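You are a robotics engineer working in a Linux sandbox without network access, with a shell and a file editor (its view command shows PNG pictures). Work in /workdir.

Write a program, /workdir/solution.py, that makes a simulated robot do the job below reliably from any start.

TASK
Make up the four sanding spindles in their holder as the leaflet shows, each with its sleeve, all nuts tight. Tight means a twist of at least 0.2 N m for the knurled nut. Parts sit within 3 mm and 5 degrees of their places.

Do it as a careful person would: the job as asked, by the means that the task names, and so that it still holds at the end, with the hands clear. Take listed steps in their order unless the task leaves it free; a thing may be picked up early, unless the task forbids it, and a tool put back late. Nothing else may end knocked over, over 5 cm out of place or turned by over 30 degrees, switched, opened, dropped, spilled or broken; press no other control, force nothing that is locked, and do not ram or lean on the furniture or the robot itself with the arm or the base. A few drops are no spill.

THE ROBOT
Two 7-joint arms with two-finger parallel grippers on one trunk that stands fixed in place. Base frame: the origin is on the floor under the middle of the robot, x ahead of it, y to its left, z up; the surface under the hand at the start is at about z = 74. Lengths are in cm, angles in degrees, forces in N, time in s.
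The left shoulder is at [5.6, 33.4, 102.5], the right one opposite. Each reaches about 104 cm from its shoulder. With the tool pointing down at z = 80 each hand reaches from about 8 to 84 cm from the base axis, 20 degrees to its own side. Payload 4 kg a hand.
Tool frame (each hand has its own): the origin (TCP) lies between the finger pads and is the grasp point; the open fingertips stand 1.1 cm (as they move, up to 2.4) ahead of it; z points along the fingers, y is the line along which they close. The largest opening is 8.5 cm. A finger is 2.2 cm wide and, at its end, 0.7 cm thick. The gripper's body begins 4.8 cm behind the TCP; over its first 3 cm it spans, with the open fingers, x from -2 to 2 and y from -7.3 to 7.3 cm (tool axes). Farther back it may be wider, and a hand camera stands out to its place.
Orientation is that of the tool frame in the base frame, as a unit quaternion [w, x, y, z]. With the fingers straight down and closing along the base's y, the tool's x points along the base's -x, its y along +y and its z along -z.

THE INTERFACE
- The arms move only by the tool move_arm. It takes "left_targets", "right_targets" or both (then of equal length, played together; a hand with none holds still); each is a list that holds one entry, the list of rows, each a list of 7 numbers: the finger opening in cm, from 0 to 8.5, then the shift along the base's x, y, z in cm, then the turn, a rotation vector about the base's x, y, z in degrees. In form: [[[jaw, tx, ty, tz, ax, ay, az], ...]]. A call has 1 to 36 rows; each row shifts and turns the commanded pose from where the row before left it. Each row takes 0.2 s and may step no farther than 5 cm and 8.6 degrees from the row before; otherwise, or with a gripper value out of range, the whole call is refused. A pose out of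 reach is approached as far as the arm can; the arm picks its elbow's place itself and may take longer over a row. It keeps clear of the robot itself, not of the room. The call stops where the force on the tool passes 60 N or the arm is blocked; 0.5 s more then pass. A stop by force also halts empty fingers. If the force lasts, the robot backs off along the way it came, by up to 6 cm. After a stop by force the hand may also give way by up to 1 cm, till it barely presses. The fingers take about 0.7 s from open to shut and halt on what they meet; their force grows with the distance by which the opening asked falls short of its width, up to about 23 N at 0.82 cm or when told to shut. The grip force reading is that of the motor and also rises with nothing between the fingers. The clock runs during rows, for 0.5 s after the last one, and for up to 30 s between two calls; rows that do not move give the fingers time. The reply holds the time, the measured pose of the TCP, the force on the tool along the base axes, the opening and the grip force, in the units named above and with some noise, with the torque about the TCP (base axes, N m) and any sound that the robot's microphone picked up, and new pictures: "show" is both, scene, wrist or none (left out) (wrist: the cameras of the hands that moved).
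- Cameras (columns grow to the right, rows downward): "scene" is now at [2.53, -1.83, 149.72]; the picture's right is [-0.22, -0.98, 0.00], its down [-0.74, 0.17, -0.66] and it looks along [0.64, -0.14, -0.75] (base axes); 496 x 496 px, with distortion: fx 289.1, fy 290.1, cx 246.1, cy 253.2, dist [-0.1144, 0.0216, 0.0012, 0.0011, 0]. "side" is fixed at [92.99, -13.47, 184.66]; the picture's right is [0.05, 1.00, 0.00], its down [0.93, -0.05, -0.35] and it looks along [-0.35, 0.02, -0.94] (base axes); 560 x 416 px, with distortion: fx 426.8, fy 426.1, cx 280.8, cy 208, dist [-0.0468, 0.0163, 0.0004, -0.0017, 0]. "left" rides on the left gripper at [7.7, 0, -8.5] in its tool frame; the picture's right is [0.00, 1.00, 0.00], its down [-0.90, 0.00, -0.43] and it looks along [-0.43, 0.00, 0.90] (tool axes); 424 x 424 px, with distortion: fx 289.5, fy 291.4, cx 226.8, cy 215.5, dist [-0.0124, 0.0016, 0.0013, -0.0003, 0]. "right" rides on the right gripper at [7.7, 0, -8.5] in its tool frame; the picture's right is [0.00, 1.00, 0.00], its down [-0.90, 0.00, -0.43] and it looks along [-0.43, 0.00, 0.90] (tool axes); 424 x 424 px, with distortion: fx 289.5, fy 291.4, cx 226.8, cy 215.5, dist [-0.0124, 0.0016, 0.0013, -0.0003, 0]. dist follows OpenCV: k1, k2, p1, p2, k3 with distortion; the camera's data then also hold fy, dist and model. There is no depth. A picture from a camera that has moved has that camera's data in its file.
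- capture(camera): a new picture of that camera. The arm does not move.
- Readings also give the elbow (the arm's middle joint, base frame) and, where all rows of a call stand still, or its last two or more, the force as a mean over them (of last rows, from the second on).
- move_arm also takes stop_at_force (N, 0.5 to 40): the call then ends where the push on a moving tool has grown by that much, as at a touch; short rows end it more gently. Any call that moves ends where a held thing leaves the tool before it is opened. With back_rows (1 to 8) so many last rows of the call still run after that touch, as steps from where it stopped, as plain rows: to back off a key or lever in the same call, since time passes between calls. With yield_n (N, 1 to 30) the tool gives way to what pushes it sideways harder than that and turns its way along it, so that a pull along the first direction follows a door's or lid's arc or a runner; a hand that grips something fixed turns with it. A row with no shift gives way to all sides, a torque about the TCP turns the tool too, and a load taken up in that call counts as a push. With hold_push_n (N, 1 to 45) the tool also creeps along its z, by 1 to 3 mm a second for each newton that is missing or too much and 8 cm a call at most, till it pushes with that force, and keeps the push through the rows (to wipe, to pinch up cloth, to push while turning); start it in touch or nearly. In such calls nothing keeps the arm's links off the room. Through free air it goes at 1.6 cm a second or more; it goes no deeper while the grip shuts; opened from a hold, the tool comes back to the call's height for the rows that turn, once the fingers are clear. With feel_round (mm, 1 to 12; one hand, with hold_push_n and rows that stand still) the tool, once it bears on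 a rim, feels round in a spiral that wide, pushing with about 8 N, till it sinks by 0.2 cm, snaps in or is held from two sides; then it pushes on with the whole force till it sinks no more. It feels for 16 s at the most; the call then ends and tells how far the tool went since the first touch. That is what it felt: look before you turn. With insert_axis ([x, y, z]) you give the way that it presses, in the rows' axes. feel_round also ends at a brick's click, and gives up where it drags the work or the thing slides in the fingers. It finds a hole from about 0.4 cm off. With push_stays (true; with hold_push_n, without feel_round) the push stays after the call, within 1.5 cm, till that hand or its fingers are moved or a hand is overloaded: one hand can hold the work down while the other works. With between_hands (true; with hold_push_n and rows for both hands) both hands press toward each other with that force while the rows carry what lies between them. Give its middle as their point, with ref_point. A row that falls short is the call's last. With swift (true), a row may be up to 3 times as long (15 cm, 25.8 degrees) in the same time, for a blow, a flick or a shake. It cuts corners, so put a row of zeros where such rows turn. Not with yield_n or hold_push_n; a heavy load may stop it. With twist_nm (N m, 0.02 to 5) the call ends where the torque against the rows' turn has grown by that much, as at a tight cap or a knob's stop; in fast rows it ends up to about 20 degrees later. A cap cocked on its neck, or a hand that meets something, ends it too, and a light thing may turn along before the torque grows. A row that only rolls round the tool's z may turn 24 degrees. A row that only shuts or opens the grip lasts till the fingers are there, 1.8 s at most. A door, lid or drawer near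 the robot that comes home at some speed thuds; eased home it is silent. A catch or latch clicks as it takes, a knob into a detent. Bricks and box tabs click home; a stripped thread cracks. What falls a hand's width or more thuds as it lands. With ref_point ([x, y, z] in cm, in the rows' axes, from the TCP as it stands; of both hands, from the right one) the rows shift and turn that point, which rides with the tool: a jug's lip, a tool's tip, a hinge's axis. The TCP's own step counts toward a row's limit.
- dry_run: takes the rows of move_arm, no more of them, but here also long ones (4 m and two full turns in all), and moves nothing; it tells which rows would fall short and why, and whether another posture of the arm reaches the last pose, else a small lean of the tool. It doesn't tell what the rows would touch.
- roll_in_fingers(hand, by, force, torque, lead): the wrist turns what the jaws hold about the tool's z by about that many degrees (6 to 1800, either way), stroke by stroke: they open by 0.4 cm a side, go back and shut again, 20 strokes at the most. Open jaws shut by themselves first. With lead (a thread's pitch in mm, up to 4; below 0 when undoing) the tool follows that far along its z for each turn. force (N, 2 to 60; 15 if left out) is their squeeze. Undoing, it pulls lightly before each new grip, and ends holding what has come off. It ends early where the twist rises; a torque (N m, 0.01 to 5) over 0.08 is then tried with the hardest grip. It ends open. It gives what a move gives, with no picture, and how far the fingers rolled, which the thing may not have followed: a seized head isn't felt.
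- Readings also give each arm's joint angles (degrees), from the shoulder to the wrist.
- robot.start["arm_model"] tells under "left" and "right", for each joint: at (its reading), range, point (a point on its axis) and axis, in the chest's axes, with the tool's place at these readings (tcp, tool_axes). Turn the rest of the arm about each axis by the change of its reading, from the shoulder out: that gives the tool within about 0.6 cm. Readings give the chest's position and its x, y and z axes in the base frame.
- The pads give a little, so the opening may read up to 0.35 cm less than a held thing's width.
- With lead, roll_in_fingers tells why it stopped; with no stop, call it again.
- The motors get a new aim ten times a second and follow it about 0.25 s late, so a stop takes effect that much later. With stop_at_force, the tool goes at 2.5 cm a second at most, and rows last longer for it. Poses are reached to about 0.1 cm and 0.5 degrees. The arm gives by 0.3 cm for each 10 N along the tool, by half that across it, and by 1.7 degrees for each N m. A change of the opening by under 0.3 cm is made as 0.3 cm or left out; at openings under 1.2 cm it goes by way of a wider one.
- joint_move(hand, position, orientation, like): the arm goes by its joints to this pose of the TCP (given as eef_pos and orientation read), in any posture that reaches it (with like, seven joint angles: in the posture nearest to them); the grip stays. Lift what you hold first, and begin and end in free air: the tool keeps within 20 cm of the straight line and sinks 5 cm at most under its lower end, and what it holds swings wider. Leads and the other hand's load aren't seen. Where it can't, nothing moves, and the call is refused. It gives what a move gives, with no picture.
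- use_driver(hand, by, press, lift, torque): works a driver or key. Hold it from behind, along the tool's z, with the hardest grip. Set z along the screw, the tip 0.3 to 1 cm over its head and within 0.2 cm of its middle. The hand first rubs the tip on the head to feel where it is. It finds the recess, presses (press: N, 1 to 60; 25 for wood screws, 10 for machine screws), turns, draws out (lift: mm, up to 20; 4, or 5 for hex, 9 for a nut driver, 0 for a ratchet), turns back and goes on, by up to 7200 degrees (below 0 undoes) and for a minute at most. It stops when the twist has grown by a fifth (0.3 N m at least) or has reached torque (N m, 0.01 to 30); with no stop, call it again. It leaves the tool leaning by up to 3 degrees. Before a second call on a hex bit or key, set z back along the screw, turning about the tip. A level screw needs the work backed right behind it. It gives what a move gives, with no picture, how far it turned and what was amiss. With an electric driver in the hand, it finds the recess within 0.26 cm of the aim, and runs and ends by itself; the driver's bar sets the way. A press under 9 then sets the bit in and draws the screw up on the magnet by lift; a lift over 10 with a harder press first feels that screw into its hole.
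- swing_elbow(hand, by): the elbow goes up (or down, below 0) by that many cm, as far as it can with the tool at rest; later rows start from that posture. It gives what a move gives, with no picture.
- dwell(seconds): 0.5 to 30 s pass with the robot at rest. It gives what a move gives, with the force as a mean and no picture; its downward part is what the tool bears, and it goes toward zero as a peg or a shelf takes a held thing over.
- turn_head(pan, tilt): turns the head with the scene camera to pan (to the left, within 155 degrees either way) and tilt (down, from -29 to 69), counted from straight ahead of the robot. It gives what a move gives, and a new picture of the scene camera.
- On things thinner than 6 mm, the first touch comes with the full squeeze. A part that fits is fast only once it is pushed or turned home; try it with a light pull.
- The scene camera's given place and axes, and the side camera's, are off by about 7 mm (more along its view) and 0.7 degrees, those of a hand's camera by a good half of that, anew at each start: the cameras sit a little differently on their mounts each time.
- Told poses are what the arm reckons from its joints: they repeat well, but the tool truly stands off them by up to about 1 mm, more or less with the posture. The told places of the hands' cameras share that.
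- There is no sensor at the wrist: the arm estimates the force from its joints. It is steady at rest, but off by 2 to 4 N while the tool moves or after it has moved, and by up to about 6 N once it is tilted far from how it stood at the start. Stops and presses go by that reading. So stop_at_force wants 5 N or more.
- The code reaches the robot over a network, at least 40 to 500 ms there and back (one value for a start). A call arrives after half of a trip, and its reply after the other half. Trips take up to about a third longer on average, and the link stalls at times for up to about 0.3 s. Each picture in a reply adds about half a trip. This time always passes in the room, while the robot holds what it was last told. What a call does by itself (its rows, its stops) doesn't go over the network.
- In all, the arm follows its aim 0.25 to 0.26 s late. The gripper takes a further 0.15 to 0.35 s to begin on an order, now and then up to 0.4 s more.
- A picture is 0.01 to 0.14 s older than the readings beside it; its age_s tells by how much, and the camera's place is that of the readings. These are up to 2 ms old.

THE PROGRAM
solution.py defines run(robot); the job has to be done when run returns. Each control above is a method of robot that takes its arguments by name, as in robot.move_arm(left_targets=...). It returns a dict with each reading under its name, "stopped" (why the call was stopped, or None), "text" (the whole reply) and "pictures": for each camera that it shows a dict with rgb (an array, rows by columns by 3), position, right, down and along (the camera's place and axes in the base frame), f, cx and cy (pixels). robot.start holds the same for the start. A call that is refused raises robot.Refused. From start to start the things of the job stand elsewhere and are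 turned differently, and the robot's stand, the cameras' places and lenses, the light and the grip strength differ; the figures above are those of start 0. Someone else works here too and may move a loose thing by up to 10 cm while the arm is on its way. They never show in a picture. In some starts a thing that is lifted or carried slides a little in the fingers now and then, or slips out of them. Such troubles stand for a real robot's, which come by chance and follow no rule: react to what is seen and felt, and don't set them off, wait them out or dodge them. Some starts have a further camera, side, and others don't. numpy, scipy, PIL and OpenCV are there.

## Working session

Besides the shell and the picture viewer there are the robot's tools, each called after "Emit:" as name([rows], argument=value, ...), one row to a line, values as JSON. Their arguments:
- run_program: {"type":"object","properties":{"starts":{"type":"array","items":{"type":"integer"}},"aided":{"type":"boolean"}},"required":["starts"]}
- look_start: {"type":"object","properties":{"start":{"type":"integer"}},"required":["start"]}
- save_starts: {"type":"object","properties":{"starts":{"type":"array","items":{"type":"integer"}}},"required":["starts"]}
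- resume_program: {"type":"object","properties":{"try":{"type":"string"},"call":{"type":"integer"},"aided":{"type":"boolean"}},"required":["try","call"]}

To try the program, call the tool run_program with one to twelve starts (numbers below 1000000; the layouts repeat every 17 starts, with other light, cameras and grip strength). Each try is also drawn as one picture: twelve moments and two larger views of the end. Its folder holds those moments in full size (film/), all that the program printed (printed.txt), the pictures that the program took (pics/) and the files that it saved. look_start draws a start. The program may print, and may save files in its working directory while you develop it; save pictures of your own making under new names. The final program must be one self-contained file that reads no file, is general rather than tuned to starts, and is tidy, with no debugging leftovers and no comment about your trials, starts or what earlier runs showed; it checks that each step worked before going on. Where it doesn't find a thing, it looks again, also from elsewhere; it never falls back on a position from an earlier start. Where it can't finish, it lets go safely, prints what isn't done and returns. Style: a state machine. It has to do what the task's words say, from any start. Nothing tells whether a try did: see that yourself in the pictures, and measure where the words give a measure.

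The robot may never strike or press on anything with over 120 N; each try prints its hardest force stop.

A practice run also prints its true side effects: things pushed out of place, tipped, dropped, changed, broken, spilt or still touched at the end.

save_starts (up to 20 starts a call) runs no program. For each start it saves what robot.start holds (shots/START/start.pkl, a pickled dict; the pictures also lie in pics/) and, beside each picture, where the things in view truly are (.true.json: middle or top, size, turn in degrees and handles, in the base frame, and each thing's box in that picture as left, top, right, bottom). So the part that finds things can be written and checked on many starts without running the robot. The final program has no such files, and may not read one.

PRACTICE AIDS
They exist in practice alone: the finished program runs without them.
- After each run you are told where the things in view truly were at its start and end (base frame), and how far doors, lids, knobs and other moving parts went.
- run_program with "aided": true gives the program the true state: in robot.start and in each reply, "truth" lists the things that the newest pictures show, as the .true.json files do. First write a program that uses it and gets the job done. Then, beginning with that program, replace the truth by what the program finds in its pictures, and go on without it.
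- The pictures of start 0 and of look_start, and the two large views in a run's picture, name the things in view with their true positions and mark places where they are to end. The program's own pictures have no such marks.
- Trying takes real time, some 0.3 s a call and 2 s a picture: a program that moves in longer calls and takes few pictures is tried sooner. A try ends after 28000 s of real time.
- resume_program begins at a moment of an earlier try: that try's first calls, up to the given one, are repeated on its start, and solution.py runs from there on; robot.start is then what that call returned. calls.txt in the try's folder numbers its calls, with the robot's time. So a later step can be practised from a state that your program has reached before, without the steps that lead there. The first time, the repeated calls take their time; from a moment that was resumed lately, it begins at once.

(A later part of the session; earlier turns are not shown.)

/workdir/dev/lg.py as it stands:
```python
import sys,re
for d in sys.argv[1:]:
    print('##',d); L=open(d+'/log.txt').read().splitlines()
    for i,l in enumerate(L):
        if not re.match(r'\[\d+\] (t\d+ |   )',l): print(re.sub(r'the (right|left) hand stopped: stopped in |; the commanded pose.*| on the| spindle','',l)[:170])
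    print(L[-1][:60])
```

Emit:
run_program(starts=[17,19,20,21,22,23,24,25,27,28,29,30], aided=true)

```text
start 17: the program ran to its end; ended at 1308 s after 487 calls; force stops 0; side effects: none; picture: runs/010_start17/film.png
truly, at the start (base frame, cm): thin sanding sleeve middle [52.8, -11.8, 76.5], turned 155.0 degrees; small sanding sleeve middle [63.2, -38.7, 76.5], turned -38.0 degrees; small rubber drum middle [55.6, -63.7, 76.5], turned -25.0 degrees; small washer middle [64.1, 24.6, 76.3], turned -92.0 degrees; medium sanding sleeve middle [73.1, -28.2, 76.5], turned 171.0 degrees; medium rubber drum middle [68.9, -62.1, 76.5], turned -45.0 degrees; medium washer middle [63.9, 18.8, 76.3], turned -92.0 degrees; large sanding sleeve middle [48.2, -26.0, 76.5], turned -55.0 degrees; large rubber drum middle [73.1, -36.5, 76.5], turned -57.0 degrees; large washer middle [64.3, 30.9, 76.3], turned -92.0 degrees; knurled nut middle [72.0, -20.8, 74.7], turned -12.0 degrees; knurled nut middle [78.3, 15.3, 74.7], turned 112.0 degrees; knurled nut middle [52.6, 29.6, 74.7], turned 155.0 degrees; knurled nut middle [44.9, 3.3, 74.7], turned 26.0 degrees; washer stand middle [64.0, 22.4, 75.4], turned -92.0 degrees
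truly, at the end (base frame, cm): thin sanding sleeve middle [62.8, -2.0, 79.7], turned -150.0 degrees; small sanding sleeve middle [62.8, -9.0, 79.7], turned 48.0 degrees; small rubber drum middle [62.8, -9.0, 79.7], turned 85.0 degrees; small washer middle [62.8, -9.0, 82.3], turned 45.0 degrees; medium sanding sleeve middle [73.1, -28.2, 76.5], turned 171.0 degrees; medium rubber drum middle [68.2, -57.0, 75.9], turned 8.0 degrees; medium washer middle [63.9, 18.8, 76.3], turned -92.0 degrees; large sanding sleeve middle [62.8, -25.8, 79.7], turned 15.0 degrees; large rubber drum middle [62.8, -25.8, 79.7], turned 14.0 degrees; large washer middle [62.8, -25.7, 82.3], turned -65.0 degrees; knurled nut middle [62.8, -9.0, 83.2], turned 3.0 degrees; knurled nut middle [78.3, 15.3, 74.7], turned 112.0 degrees; knurled nut middle [62.8, -25.8, 83.2], turned 153.0 degrees; knurled nut middle [62.8, -2.0, 83.0], turned 64.0 degrees; washer stand middle [64.0, 22.4, 75.4], turned -92.0 degrees

start 19: the program ran to its end; ended at 1778 s after 614 calls; force stops 0; side effects: none; picture: runs/010_start19/film.png
truly, at the start (base frame, cm): thin sanding sleeve middle [63.1, 16.5, 76.5], turned 164.0 degrees; small sanding sleeve middle [72.0, -60.8, 76.5], turned 137.0 degrees; small rubber drum middle [61.3, -55.8, 76.5], turned -83.0 degrees; small washer middle [52.4, 21.2, 76.3], turned -98.0 degrees; medium sanding sleeve middle [34.2, -28.5, 76.5], turned 112.0 degrees; medium rubber drum middle [50.4, -61.0, 76.5], turned 3.0 degrees; medium washer middle [51.6, 15.5, 76.3], turned -98.0 degrees; large sanding sleeve middle [44.5, -19.9, 76.5], turned -70.0 degrees; large rubber drum middle [57.3, -40.5, 76.5], turned 19.0 degrees; large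 washer middle [53.3, 27.4, 76.3], turned -98.0 degrees; knurled nut middle [32.2, -7.1, 74.7], turned -83.0 degrees; knurled nut middle [59.2, -0.2, 74.7], turned 133.0 degrees; knurled nut middle [64.6, -1.2, 74.7], turned 114.0 degrees; knurled nut middle [33.0, 12.8, 74.7], turned 24.0 degrees; washer stand middle [52.1, 19.0, 75.4], turned -98.0 degrees
truly, at the end (base frame, cm): thin sanding sleeve middle [52.8, -7.0, 79.7], turned -179.0 degrees; small sanding sleeve middle [52.8, -14.0, 79.7], turned -131.0 degrees; small rubber drum middle [52.8, -14.0, 79.7], turned 20.0 degrees; small washer middle [52.8, -14.0, 82.3], turned -49.0 degrees; medium sanding sleeve middle [52.8, -22.0, 79.7], turned -178.0 degrees; medium rubber drum middle [52.8, -22.0, 79.7], turned 114.0 degrees; medium washer middle [52.8, -21.9, 82.3], turned -46.0 degrees; large sanding sleeve middle [52.8, -30.8, 79.7], turned 121.0 degrees; large rubber drum middle [52.8, -30.8, 79.7], turned 145.0 degrees; large washer middle [52.8, -30.7, 82.3], turned -76.0 degrees; knurled nut middle [52.8, -7.0, 83.0], turned -70.0 degrees; knurled nut middle [52.8, -22.0, 83.2], turned 162.0 degrees; knurled nut middle [52.8, -14.0, 83.2], turned 152.0 degrees; knurled nut middle [52.8, -30.8, 83.2], turned 54.0 degrees; washer stand middle [52.1, 19.0, 75.4], turned -98.0 degrees

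start 20: the program ran to its end; ended at 2065 s after 664 calls; force stops 0; side effects: none; picture: runs/010_start20/film.png
truly, at the start (base frame, cm): thin sanding sleeve middle [28.6, 18.7, 76.5], turned 29.0 degrees; small sanding sleeve middle [67.4, -50.8, 76.5], turned -107.0 degrees; small rubber drum middle [38.5, -53.9, 76.5], turned -61.0 degrees; small washer middle [53.9, 13.8, 76.3], turned -92.0 degrees; medium sanding sleeve middle [30.3, -26.8, 76.5], turned -12.0 degrees; medium rubber drum middle [37.7, -19.7, 76.5], turned 78.0 degrees; medium washer middle [53.6, 8.0, 76.3], turned -92.0 degrees; large sanding sleeve middle [67.3, -27.2, 76.5], turned 92.0 degrees; large rubber drum middle [51.3, -47.9, 76.5], turned -85.0 degrees; large washer middle [54.1, 20.1, 76.3], turned -92.0 degrees; knurled nut middle [61.5, 29.9, 74.7], turned 26.0 degrees; knurled nut middle [69.5, -2.8, 74.7], turned -55.0 degrees; knurled nut middle [63.1, -18.4, 74.7], turned -73.0 degrees; knurled nut middle [65.8, 17.9, 74.7], turned 161.0 degrees; leaflet middle [84.9, -26.2, 87.3], turned -93.0 degrees; washer stand middle [53.8, 11.6, 75.4], turned -92.0 degrees
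truly, at the end (base frame, cm): thin sanding sleeve middle [52.8, -12.0, 79.7], turned 65.0 degrees; small sanding sleeve middle [52.8, -19.0, 79.7], turned -11.0 degrees; small rubber drum middle [52.8, -19.0, 79.7], turned 52.0 degrees; small washer middle [52.8, -19.0, 82.3], turned -46.0 degrees; medium sanding sleeve middle [52.8, -26.9, 79.7], turned -36.0 degrees; medium rubber drum middle [52.8, -26.9, 79.7], turned 139.0 degrees; medium washer middle [52.8, -26.9, 82.3], turned -52.0 degrees; large sanding sleeve middle [52.8, -35.8, 79.7], turned 168.0 degrees; large rubber drum middle [52.8, -35.8, 79.7], turned 12.0 degrees; large washer middle [52.8, -35.7, 82.3], turned -64.0 degrees; knurled nut middle [52.8, -19.0, 83.2], turned 19.0 degrees; knurled nut middle [52.8, -27.0, 83.2], turned -34.0 degrees; knurled nut middle [52.8, -12.0, 83.0], turned -8.0 degrees; knurled nut middle [52.8, -35.8, 83.2], turned 168.0 degrees; washer stand middle [53.7, 11.6, 75.4], turned -92.0 degrees

start 21: the program ran to its end; ended at 2199 s after 631 calls; force stops 0; side effects: none; picture: runs/010_start21/film.png
truly, at the start (base frame, cm): thin sanding sleeve middle [48.2, 0.6, 76.5], turned -34.0 degrees; small sanding sleeve middle [70.7, -49.3, 76.5], turned 69.0 degrees; small rubber drum middle [80.5, -59.2, 76.5], turned 99.0 degrees; small washer middle [61.3, 15.7, 76.3], turned -113.0 degrees; medium sanding sleeve middle [69.2, -28.3, 76.5], turned -70.0 degrees; medium rubber drum middle [50.7, -44.2, 76.5], turned 51.0 degrees; medium washer middle [59.0, 10.3, 76.3], turned -113.0 degrees; large sanding sleeve middle [49.0, -30.2, 76.5], turned 150.0 degrees; large rubber drum middle [39.5, -45.8, 76.5], turned -6.0 degrees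; large washer middle [63.7, 21.5, 76.3], turned -113.0 degrees; knurled nut middle [51.6, -11.4, 74.7], turned 47.0 degrees; knurled nut middle [46.2, -14.7, 74.7], turned 98.0 degrees; knurled nut middle [71.4, 23.7, 74.7], turned 74.0 degrees; knurled nut middle [70.5, 10.6, 74.7], turned -86.0 degrees; washer stand middle [60.4, 13.7, 75.4], turned -113.0 degrees
truly, at the end (base frame, cm): thin sanding sleeve middle [62.8, -12.0, 79.7], turned 17.0 degrees; small sanding sleeve middle [62.8, -19.1, 79.7], turned 164.0 degrees; small rubber drum middle [62.8, -19.0, 79.7], turned -105.0 degrees; small washer middle [62.8, -19.0, 82.3], turned -40.0 degrees; medium sanding sleeve middle [62.9, -27.0, 79.7], turned 13.0 degrees; medium rubber drum middle [62.8, -27.0, 79.7], turned 145.0 degrees; medium washer middle [62.8, -26.9, 82.3], turned -72.0 degrees; large sanding sleeve middle [62.8, -35.8, 79.7], turned -134.0 degrees; large rubber drum middle [62.8, -35.8, 79.7], turned 30.0 degrees; large washer middle [62.9, -35.8, 82.3], turned -84.0 degrees; knurled nut middle [62.8, -12.0, 83.0], turned 92.0 degrees; knurled nut middle [62.8, -19.0, 83.2], turned 133.0 degrees; knurled nut middle [62.8, -27.0, 83.2], turned 71.0 degrees; knurled nut middle [62.8, -35.8, 83.2], turned -73.0 degrees; washer stand middle [60.4, 13.7, 75.4], turned -113.0 degrees

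start 22: the program ran to its end; ended at 1848 s after 618 calls; force stops 0; side effects: none; picture: runs/010_start22/film.png
truly, at the start (base frame, cm): thin sanding sleeve middle [44.2, -20.5, 76.5], turned 48.0 degrees; small sanding sleeve middle [42.8, -51.6, 76.5], turned 30.0 degrees; small rubber drum middle [40.2, -63.2, 76.5], turned 109.0 degrees; small washer middle [62.7, 15.5, 76.3], turned -81.0 degrees; medium sanding sleeve middle [51.2, -41.2, 76.5], turned -137.0 degrees; medium rubber drum middle [61.2, -56.5, 76.5], turned 145.0 degrees; medium washer middle [63.6, 9.8, 76.3], turned -81.0 degrees; large sanding sleeve middle [73.8, -18.8, 76.5], turned 31.0 degrees; large rubber drum middle [52.3, -21.2, 76.5], turned -59.0 degrees; large washer middle [61.7, 21.8, 76.3], turned -81.0 degrees; knurled nut middle [49.7, -33.4, 74.7], turned -96.0 degrees; knurled nut middle [86.0, 8.1, 74.7], turned -4.0 degrees; knurled nut middle [74.1, -9.5, 74.7], turned 175.0 degrees; knurled nut middle [47.6, 10.9, 74.7], turned -158.0 degrees; washer stand middle [63.1, 13.4, 75.4], turned -81.0 degrees
truly, at the end (base frame, cm): thin sanding sleeve middle [62.8, -12.0, 79.7], turned 110.0 degrees; small sanding sleeve middle [62.8, -18.9, 79.7], turned 136.0 degrees; small rubber drum middle [62.8, -19.0, 79.7], turned -131.0 degrees; small washer middle [62.8, -18.9, 82.3], turned -36.0 degrees; medium sanding sleeve middle [62.8, -26.9, 79.7], turned -47.0 degrees; medium rubber drum middle [62.8, -27.0, 79.7], turned -113.0 degrees; medium washer middle [62.8, -26.9, 82.3], turned -37.0 degrees; large sanding sleeve middle [62.8, -35.8, 79.7], turned 90.0 degrees; large rubber drum middle [62.8, -35.8, 79.7], turned 11.0 degrees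; large washer middle [62.8, -35.7, 82.3], turned -49.0 degrees; knurled nut middle [62.8, -12.0, 83.0], turned -31.0 degrees; knurled nut middle [62.8, -35.8, 83.2], turned 52.0 degrees; knurled nut middle [62.8, -27.0, 83.2], turned -156.0 degrees; knurled nut middle [62.8, -19.0, 83.2], turned -127.0 degrees; washer stand middle [63.0, 13.4, 75.4], turned -81.0 degrees

start 23: the program ran to its end; ended at 1619 s after 587 calls; force stops 0; side effects: none; picture: runs/010_start23/film.png
truly, at the start (base frame, cm): thin sanding sleeve middle [59.3, -1.0, 76.5], turned 144.0 degrees; small sanding sleeve middle [49.8, -39.2, 76.5], turned -177.0 degrees; small rubber drum middle [71.1, -61.8, 76.5], turned 110.0 degrees; small washer middle [59.9, 16.8, 76.3], turned -63.0 degrees; medium sanding sleeve middle [70.8, -15.7, 76.5], turned -25.0 degrees; medium rubber drum middle [50.1, -25.2, 76.5], turned -42.0 degrees; medium washer middle [62.5, 11.6, 76.3], turned -63.0 degrees; large sanding sleeve middle [59.2, -47.5, 76.5], turned -119.0 degrees; large rubber drum middle [80.8, -34.6, 76.5], turned 105.0 degrees; large washer middle [57.0, 22.4, 76.3], turned -63.0 degrees; knurled nut middle [51.1, -12.7, 74.7], turned -155.0 degrees; knurled nut middle [48.9, -5.2, 74.7], turned -27.0 degrees; knurled nut middle [36.5, -0.2, 74.7], turned -180.0 degrees; knurled nut middle [77.1, 25.8, 74.7], turned -160.0 degrees; washer stand middle [60.9, 14.8, 75.4], turned -63.0 degrees
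truly, at the end (base frame, cm): thin sanding sleeve middle [62.8, -7.0, 79.7], turned 142.0 degrees; small sanding sleeve middle [62.8, -14.0, 79.7], turned -89.0 degrees; small rubber drum middle [62.8, -14.0, 79.7], turned -157.0 degrees; small washer middle [62.8, -14.0, 82.3], turned -30.0 degrees; medium sanding sleeve middle [62.7, -22.0, 79.7], turned 50.0 degrees; medium rubber drum middle [62.8, -22.0, 79.7], turned 27.0 degrees; medium washer middle [62.8, -21.9, 82.3], turned -22.0 degrees; large sanding sleeve middle [62.8, -30.8, 79.7], turned -25.0 degrees; large rubber drum middle [62.8, -30.8, 79.7], turned 176.0 degrees; large washer middle [62.8, -30.7, 82.3], turned -33.0 degrees; knurled nut middle [62.8, -14.0, 83.2], turned -127.0 degrees; knurled nut middle [62.8, -22.0, 83.2], turned -2.0 degrees; knurled nut middle [62.8, -7.0, 82.9], turned 108.0 degrees; knurled nut middle [62.8, -30.8, 83.2], turned -152.0 degrees; washer stand middle [60.9, 14.8, 75.4], turned -63.0 degrees

start 24: the program ran to its end; ended at 1803 s after 649 calls; force stops 0; side effects: none; picture: runs/010_start24/film.png
truly, at the start (base frame, cm): thin sanding sleeve middle [53.8, -20.5, 76.5], turned 160.0 degrees; small sanding sleeve middle [42.1, -34.0, 76.5], turned -92.0 degrees; small rubber drum middle [53.4, -47.0, 76.5], turned -136.0 degrees; small washer middle [66.0, 10.1, 76.3], turned -93.0 degrees; medium sanding sleeve middle [51.1, -61.3, 76.5], turned -33.0 degrees; medium rubber drum middle [57.1, -72.2, 76.5], turned 152.0 degrees; medium washer middle [65.8, 4.3, 76.3], turned -93.0 degrees; large sanding sleeve middle [71.6, -20.1, 76.5], turned 163.0 degrees; large rubber drum middle [75.6, -46.7, 76.5], turned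 171.0 degrees; large washer middle [66.3, 16.4, 76.3], turned -93.0 degrees; knurled nut middle [76.1, -11.0, 74.7], turned 91.0 degrees; knurled nut middle [50.8, 10.9, 74.7], turned 58.0 degrees; knurled nut middle [72.7, 6.2, 74.7], turned -160.0 degrees; knurled nut middle [76.5, -2.8, 74.7], turned -114.0 degrees; washer stand middle [65.9, 7.9, 75.4], turned -93.0 degrees
truly, at the end (base frame, cm): thin sanding sleeve middle [62.8, -12.0, 79.7], turned -128.0 degrees; small sanding sleeve middle [62.8, -19.0, 79.7], turned -11.0 degrees; small rubber drum middle [62.8, -19.0, 79.7], turned -40.0 degrees; small washer middle [62.8, -18.9, 82.3], turned -33.0 degrees; medium sanding sleeve middle [62.8, -27.0, 79.7], turned 79.0 degrees; medium rubber drum middle [62.8, -27.0, 79.7], turned -90.0 degrees; medium washer middle [62.8, -27.0, 82.3], turned -45.0 degrees; large sanding sleeve middle [62.8, -35.8, 79.7], turned -129.0 degrees; large rubber drum middle [62.8, -35.8, 79.7], turned -108.0 degrees; large washer middle [62.8, -35.7, 82.3], turned -58.0 degrees; knurled nut middle [62.8, -19.0, 83.2], turned 134.0 degrees; knurled nut middle [62.8, -12.0, 83.0], turned 55.0 degrees; knurled nut middle [62.8, -27.0, 83.2], turned -153.0 degrees; knurled nut middle [62.8, -35.8, 83.2], turned -76.0 degrees; washer stand middle [65.9, 7.9, 75.4], turned -93.0 degrees

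start 25: the program ran to its end; ended at 1540 s after 610 calls; force stops 0; side effects: none; picture: runs/010_start25/film.png
truly, at the start (base frame, cm): thin sanding sleeve middle [56.1, -1.5, 76.5], turned 122.0 degrees; small sanding sleeve middle [76.5, -60.2, 76.5], turned 130.0 degrees; small rubber drum middle [73.7, -21.4, 76.5], turned 14.0 degrees; small washer middle [74.5, 9.3, 76.3], turned -98.0 degrees; medium sanding sleeve middle [38.1, -53.8, 76.5], turned 33.0 degrees; medium rubber drum middle [62.2, -48.0, 76.5], turned -38.0 degrees; medium washer middle [73.8, 3.6, 76.3], turned -98.0 degrees; large sanding sleeve middle [72.7, -35.1, 76.5], turned 81.0 degrees; large rubber drum middle [67.5, -72.3, 76.5], turned 89.0 degrees; large washer middle [75.4, 15.6, 76.3], turned -98.0 degrees; knurled nut middle [47.4, -21.9, 74.7], turned -107.0 degrees; knurled nut middle [43.7, -13.2, 74.7], turned -39.0 degrees; knurled nut middle [57.4, 20.1, 74.7], turned -83.0 degrees; knurled nut middle [52.5, -11.9, 74.7], turned -91.0 degrees
truly, at the end (base frame, cm): thin sanding sleeve middle [62.8, -12.0, 79.7], turned 169.0 degrees; small sanding sleeve middle [62.8, -19.0, 79.7], turned -139.0 degrees; small rubber drum middle [62.8, -19.0, 79.7], turned 70.0 degrees; small washer middle [53.1, 0.1, 74.1], turned -82.0 degrees; medium sanding sleeve middle [62.8, -27.0, 79.7], turned 145.0 degrees; medium rubber drum middle [62.8, -27.0, 79.7], turned 56.0 degrees; medium washer middle [62.8, -27.0, 82.3], turned -45.0 degrees; large sanding sleeve middle [62.8, -35.8, 79.7], turned -111.0 degrees; large rubber drum middle [62.8, -35.8, 79.7], turned -171.0 degrees; large washer middle [62.8, -35.7, 82.3], turned -6.0 degrees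; knurled nut middle [62.8, -35.8, 83.2], turned -62.0 degrees; knurled nut middle [62.8, -12.0, 83.0], turned -10.0 degrees; knurled nut middle [57.4, 20.1, 74.7], turned -83.0 degrees; knurled nut middle [62.8, -27.0, 83.2], turned -69.0 degrees

start 27: the program ran to its end; ended at 1648 s after 587 calls; force stops 0; side effects: none; picture: runs/010_start27/film.png
truly, at the start (base frame, cm): thin sanding sleeve middle [78.5, 15.3, 76.5], turned 126.0 degrees; small sanding sleeve middle [52.4, -62.0, 76.5], turned 27.0 degrees; small rubber drum middle [76.7, -36.1, 76.5], turned -44.0 degrees; small washer middle [67.1, 14.1, 76.3], turned -95.0 degrees; medium sanding sleeve middle [71.8, -50.8, 76.5], turned 3.0 degrees; medium rubber drum middle [69.2, -37.9, 76.5], turned 123.0 degrees; medium washer middle [66.6, 8.3, 76.3], turned -95.0 degrees; large sanding sleeve middle [58.7, -52.3, 76.5], turned -68.0 degrees; large rubber drum middle [57.4, -78.2, 76.5], turned 39.0 degrees; large washer middle [67.7, 20.4, 76.3], turned -95.0 degrees; knurled nut middle [56.9, -0.7, 74.7], turned 90.0 degrees; knurled nut middle [46.1, -6.9, 74.7], turned 136.0 degrees; knurled nut middle [48.5, -12.8, 74.7], turned -94.0 degrees; knurled nut middle [75.2, -2.7, 74.7], turned -168.0 degrees; washer stand middle [66.9, 11.9, 75.4], turned -95.0 degrees
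truly, at the end (base frame, cm): thin sanding sleeve middle [62.8, -12.0, 79.7], turned 163.0 degrees; small sanding sleeve middle [62.8, -19.0, 79.7], turned 139.0 degrees; small rubber drum middle [62.8, -19.0, 79.7], turned 26.0 degrees; small washer middle [62.8, -18.9, 82.3], turned -37.0 degrees; medium sanding sleeve middle [62.8, -27.0, 79.7], turned 98.0 degrees; medium rubber drum middle [62.8, -27.0, 79.7], turned -143.0 degrees; medium washer middle [62.8, -26.9, 82.3], turned -54.0 degrees; large sanding sleeve middle [62.8, -35.8, 79.7], turned 32.0 degrees; large rubber drum middle [62.8, -35.8, 79.7], turned 161.0 degrees; large washer middle [62.8, -35.7, 82.3], turned -65.0 degrees; knurled nut middle [62.8, -12.0, 82.9], turned 33.0 degrees; knurled nut middle [62.8, -27.0, 83.2], turned 163.0 degrees; knurled nut middle [62.8, -19.0, 83.2], turned -68.0 degrees; knurled nut middle [62.8, -35.8, 83.2], turned -132.0 degrees; washer stand middle [66.9, 11.9, 75.4], turned -95.0 degrees

start 28: the program ran to its end; ended at 1938 s after 636 calls; force stops 0; side effects: none; picture: runs/010_start28/film.png
truly, at the start (base frame, cm): thin sanding sleeve middle [48.6, 25.0, 76.5], turned 68.0 degrees; small sanding sleeve middle [47.8, -60.8, 76.5], turned 136.0 degrees; small rubber drum middle [50.2, -22.7, 76.5], turned 90.0 degrees; small washer middle [63.8, 13.0, 76.3], turned -114.0 degrees; medium sanding sleeve middle [73.3, -32.5, 76.5], turned 70.0 degrees; medium rubber drum middle [41.4, -57.9, 76.5], turned -97.0 degrees; medium washer middle [61.4, 7.7, 76.3], turned -114.0 degrees; large sanding sleeve middle [75.8, -45.9, 76.5], turned 71.0 degrees; large rubber drum middle [54.6, -52.8, 76.5], turned -2.0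 degrees; large washer middle [66.4, 18.7, 76.3], turned -114.0 degrees; knurled nut middle [52.5, -29.3, 74.7], turned 19.0 degrees; knurled nut middle [43.6, -26.1, 74.7], turned 16.0 degrees; knurled nut middle [44.7, -3.7, 74.7], turned -128.0 degrees; knurled nut middle [39.5, 10.0, 74.7], turned -14.0 degrees; washer stand middle [62.9, 11.0, 75.4], turned -114.0 degrees
truly, at the end (base frame, cm): thin sanding sleeve middle [62.8, -12.0, 79.7], turned 94.0 degrees; small sanding sleeve middle [62.8, -19.0, 79.7], turned -22.0 degrees; small rubber drum middle [62.8, -19.0, 79.7], turned 157.0 degrees; small washer middle [62.8, -19.0, 82.3], turned -36.0 degrees; medium sanding sleeve middle [62.8, -26.9, 79.7], turned 128.0 degrees; medium rubber drum middle [62.8, -27.0, 79.7], turned 15.0 degrees; medium washer middle [62.9, -27.0, 82.3], turned -68.0 degrees; large sanding sleeve middle [62.8, -35.8, 79.7], turned 151.0 degrees; large rubber drum middle [62.8, -35.8, 79.7], turned 101.0 degrees; large washer middle [62.8, -35.8, 82.3], turned 3.0 degrees; knurled nut middle [62.8, -19.0, 83.2], turned 44.0 degrees; knurled nut middle [62.8, -12.0, 82.9], turned -21.0 degrees; knurled nut middle [62.8, -27.0, 83.2], turned 26.0 degrees; knurled nut middle [62.8, -35.8, 83.2], turned -62.0 degrees; washer stand middle [62.9, 11.0, 75.4], turned -114.0 degrees

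start 29: the program ran to its end; ended at 63 s after 36 calls; force stops 0; side effects: none; picture: runs/010_start29/film.png
truly, at the start (base frame, cm): thin sanding sleeve middle [73.1, 1.4, 76.5], turned -75.0 degrees; small sanding sleeve middle [57.5, -75.0, 76.5], turned -177.0 degrees; small rubber drum middle [69.8, -65.2, 76.5], turned -78.0 degrees; small washer middle [66.0, 10.4, 76.3], turned -89.0 degrees; medium sanding sleeve middle [72.7, -44.6, 76.5], turned 94.0 degrees; medium rubber drum middle [48.6, -46.5, 76.5], turned 134.0 degrees; medium washer middle [66.1, 4.6, 76.3], turned -89.0 degrees; large sanding sleeve middle [73.2, -24.9, 76.5], turned -177.0 degrees; large rubber drum middle [58.3, -58.6, 76.5], turned 97.0 degrees; large washer middle [65.9, 16.7, 76.3], turned -89.0 degrees; knurled nut middle [60.4, 8.2, 74.7], turned -179.0 degrees; knurled nut middle [74.2, -5.7, 74.7], turned 97.0 degrees; knurled nut middle [38.8, -9.7, 74.7], turned -172.0 degrees; knurled nut middle [52.2, -13.8, 74.7], turned -101.0 degrees; washer stand middle [66.0, 8.2, 75.4], turned -89.0 degrees
truly, at the end (base frame, cm): thin sanding sleeve middle [73.1, 1.4, 76.5], turned -75.0 degrees; small sanding sleeve middle [57.5, -75.0, 76.5], turned -177.0 degrees; small rubber drum middle [69.8, -65.2, 76.5], turned -78.0 degrees; small washer middle [66.0, 10.4, 76.3], turned -89.0 degrees; medium sanding sleeve middle [72.7, -44.6, 76.5], turned 94.0 degrees; medium rubber drum middle [48.6, -46.5, 76.5], turned 134.0 degrees; medium washer middle [66.1, 4.6, 76.3], turned -89.0 degrees; large sanding sleeve middle [73.2, -24.9, 76.5], turned -177.0 degrees; large rubber drum middle [58.3, -58.6, 76.5], turned 97.0 degrees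; large washer middle [65.9, 16.7, 76.3], turned -89.0 degrees; knurled nut middle [60.4, 8.2, 74.7], turned -179.0 degrees; knurled nut middle [74.2, -5.7, 74.7], turned 97.0 degrees; knurled nut middle [38.8, -9.7, 74.7], turned -172.0 degrees; knurled nut middle [52.2, -13.8, 74.7], turned -101.0 degrees; washer stand middle [66.0, 8.2, 75.4], turned -89.0 degrees

start 30: the program ran to its end; ended at 1608 s after 666 calls; force stops 0; side effects: none; picture: runs/010_start30/film.png
truly, at the start (base frame, cm): thin sanding sleeve middle [62.0, -11.2, 76.5], turned 58.0 degrees; small sanding sleeve middle [30.2, -22.8, 76.5], turned -160.0 degrees; small rubber drum middle [70.6, -36.5, 76.5], turned 91.0 degrees; small washer middle [46.0, 17.4, 76.3], turned -97.0 degrees; medium sanding sleeve middle [57.8, -49.5, 76.5], turned -10.0 degrees; medium rubber drum middle [42.8, -47.0, 76.5], turned 3.0 degrees; medium washer middle [45.3, 11.7, 76.3], turned -97.0 degrees; large sanding sleeve middle [67.3, -28.8, 76.5], turned 138.0 degrees; large rubber drum middle [59.0, -66.2, 76.5], turned 104.0 degrees; large washer middle [46.7, 23.7, 76.3], turned -97.0 degrees; knurled nut middle [63.2, 12.7, 74.7], turned -112.0 degrees; knurled nut middle [46.9, -20.7, 74.7], turned 43.0 degrees; knurled nut middle [35.0, 16.8, 74.7], turned 89.0 degrees; knurled nut middle [66.5, 34.1, 74.7], turned 158.0 degrees; washer stand middle [45.8, 15.2, 75.4], turned -97.0 degrees; leaflet middle [86.1, -14.3, 87.3], turned -82.0 degrees
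truly, at the end (base frame, cm): thin sanding sleeve middle [52.8, -2.0, 79.7], turned 117.0 degrees; small sanding sleeve middle [52.8, -9.0, 79.7], turned -102.0 degrees; small rubber drum middle [52.8, -9.0, 79.7], turned 171.0 degrees; small washer middle [52.8, -9.0, 82.3], turned -48.0 degrees; medium sanding sleeve middle [52.8, -17.0, 79.7], turned 18.0 degrees; medium rubber drum middle [52.8, -17.0, 79.7], turned 101.0 degrees; medium washer middle [52.8, -16.9, 82.3], turned -63.0 degrees; large sanding sleeve middle [52.7, -25.9, 79.7], turned -146.0 degrees; large rubber drum middle [52.8, -25.8, 79.7], turned -146.0 degrees; large washer middle [52.8, -25.8, 82.3], turned -75.0 degrees; knurled nut middle [52.8, -9.0, 83.2], turned -110.0 degrees; knurled nut middle [46.9, -20.7, 74.7], turned 43.0 degrees; knurled nut middle [52.8, -2.0, 82.9], turned 19.0 degrees; knurled nut middle [52.8, -17.0, 83.2], turned -55.0 degrees; washer stand middle [45.8, 15.2, 75.4], turned -97.0 degrees
```

```bash
cd /workdir; ls; ls runs; wc -l src/*.py; python3 dev/lg.py runs/010* | head -150
```

```text
dev
pics
runs
shots
solution.py
src
start0
002_start9
003_start9
004_start9
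005_start9
006_start9
007_start0
007_start1
007_start15
007_start2
008_start1
008_start10
008_start12
008_start13
008_start15
008_start16
008_start3
008_start5
008_start6
008_start7
008_start8
008_start9
009_start1
009_start15
009_start9
010_start17
010_start19
010_start20
010_start21
010_start22
010_start23
010_start24
010_start25
010_start27
010_start28
010_start29
010_start30
  153 src/p0_model.py
  168 src/p1_view.py
  238 src/p2_find.py
  168 src/p3_hand.py
   86 src/p4_scene.py
   81 src/p5_plan.py
  491 src/p6_job.py
 1385 total
## runs/010_start17
[106] medium drum medium: row 9 (right hand): the held thing left the tool
[157] medium drum medium: found no such part within reach
[297] small washer small: the fingers shut to 0.00 cm, not part
[486] Not done: medium drum medium; medium sleeve medium; medium washer medium; nut medium
[487] t1308 finish right [ 29.98 -45.06 109.99] F[-1.0, 0.8,
## runs/010_start19
[277] large sleeve large: the part is not where it was seen
[290] large sleeve large: row 10 (right hand): the held thing left the tool
[380] medium washer medium: row 7 (left hand): the held thing left the tool
[613] All fours are made up and their nuts are tight.
[614] t1778 finish right [ 30.   -45.05 110.02] F[-1.3, -0.3
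## runs/010_start20
[663] All fours are made up and their nuts are tight.
[664] t2065 finish right [ 29.99 -45.   109.96] F[-0.4, 0.8,
## runs/010_start21
[78] small drum small: row 12 (right hand): the held thing left the tool
[138] large drum large: the part is not where it was seen
[142] large drum large: the part is not where it was seen
[550] nut medium: not home yet
[621] nut large: not home yet
[630] All fours are made up and their nuts are tight.
[631] t2199 finish right [ 29.96 -45.   110.05] F[1.1, 2.7, 
## runs/010_start22
[617] All fours are made up and their nuts are tight.
[618] t1848 finish right [ 30.03 -45.02 110.02] F[-1.6, 0.0,
## runs/010_start23
[586] All fours are made up and their nuts are tight.
[587] t1619 finish right [ 29.86 -45.02 110.07] F[0.2, -0.5,
## runs/010_start24
[648] All fours are made up and their nuts are tight.
[649] t1803 finish right [ 30.08 -45.01 110.05] F[1.9, 0.3, 
## runs/010_start25
[299] large sleeve large: the part is not where it was seen
[367] small washer small: the spot is not free any more
[381] small washer small: the right hand stopped: out of reach
[383] small washer small: the right hand stopped: out of reach
[385] small washer small: the right hand stopped: out of reach
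[387] small washer small: the right hand stopped: out of reach
[389] small washer small: the right hand stopped: out of reach
[391] small washer small: the right hand stopped: out of reach
[393] small washer small: the right hand stopped: out of reach
[395] small washer small: the right hand stopped: out of reach
[468] large washer large: row 6 (left hand): the held thing left the tool
[609] Not done: small washer small; nut small
[610] t1540 finish right [ 29.99 -44.96 110.06] F[-0.7, -0.9
## runs/010_start27
[586] All fours are made up and their nuts are tight.
[587] t1648 finish right [ 29.84 -45.04 110.02] F[-0.7, -1.5
## runs/010_start28
[210] small sleeve small: row 9 (right hand): the held thing left the tool
[449] large washer large: row 8 (right hand): the held thing left the tool
[547] nut medium: row 5 (right hand): the held thing left the tool
[635] All fours are made up and their nuts are tight.
[636] t1938 finish right [ 29.92 -44.96 110.01] F[0.4, 0.9, 
## runs/010_start29
[29] getting ready: the left hand stopped: out of reach
[29] Not done: small drum small; medium drum medium; large drum large; thin sleeve thin; small sleeve small; medium sleeve medium; large sleeve large; small washer small;
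[36] t63 finish left [ 38.13  25.15 102.12] F[1.4, -0.9, -0.
## runs/010_start30
[201] medium sleeve medium: the part is not where it was seen
[206] medium sleeve medium: the part is not where it was seen
[417] nut thin: the part is not where it was seen
[474] nut small: the part is not where it was seen
[534] nut medium: the part is not where it was seen
[598] nut large: the part is not where it was seen
[606] nut large: the part is not where it was seen
[614] nut large: the part is not where it was seen
[622] nut large: the part is not where it was seen
[630] nut large: the part is not where it was seen
[638] nut large: the part is not where it was seen
[646] nut large: the part is not where it was seen
[654] nut large: the part is not where it was seen
[662] nut large: the part is not where it was seen
[664] Not done: nut large
[666] t1608 finish right [ 29.97 -44.98 109.96] F[-1.6, -0.4
```

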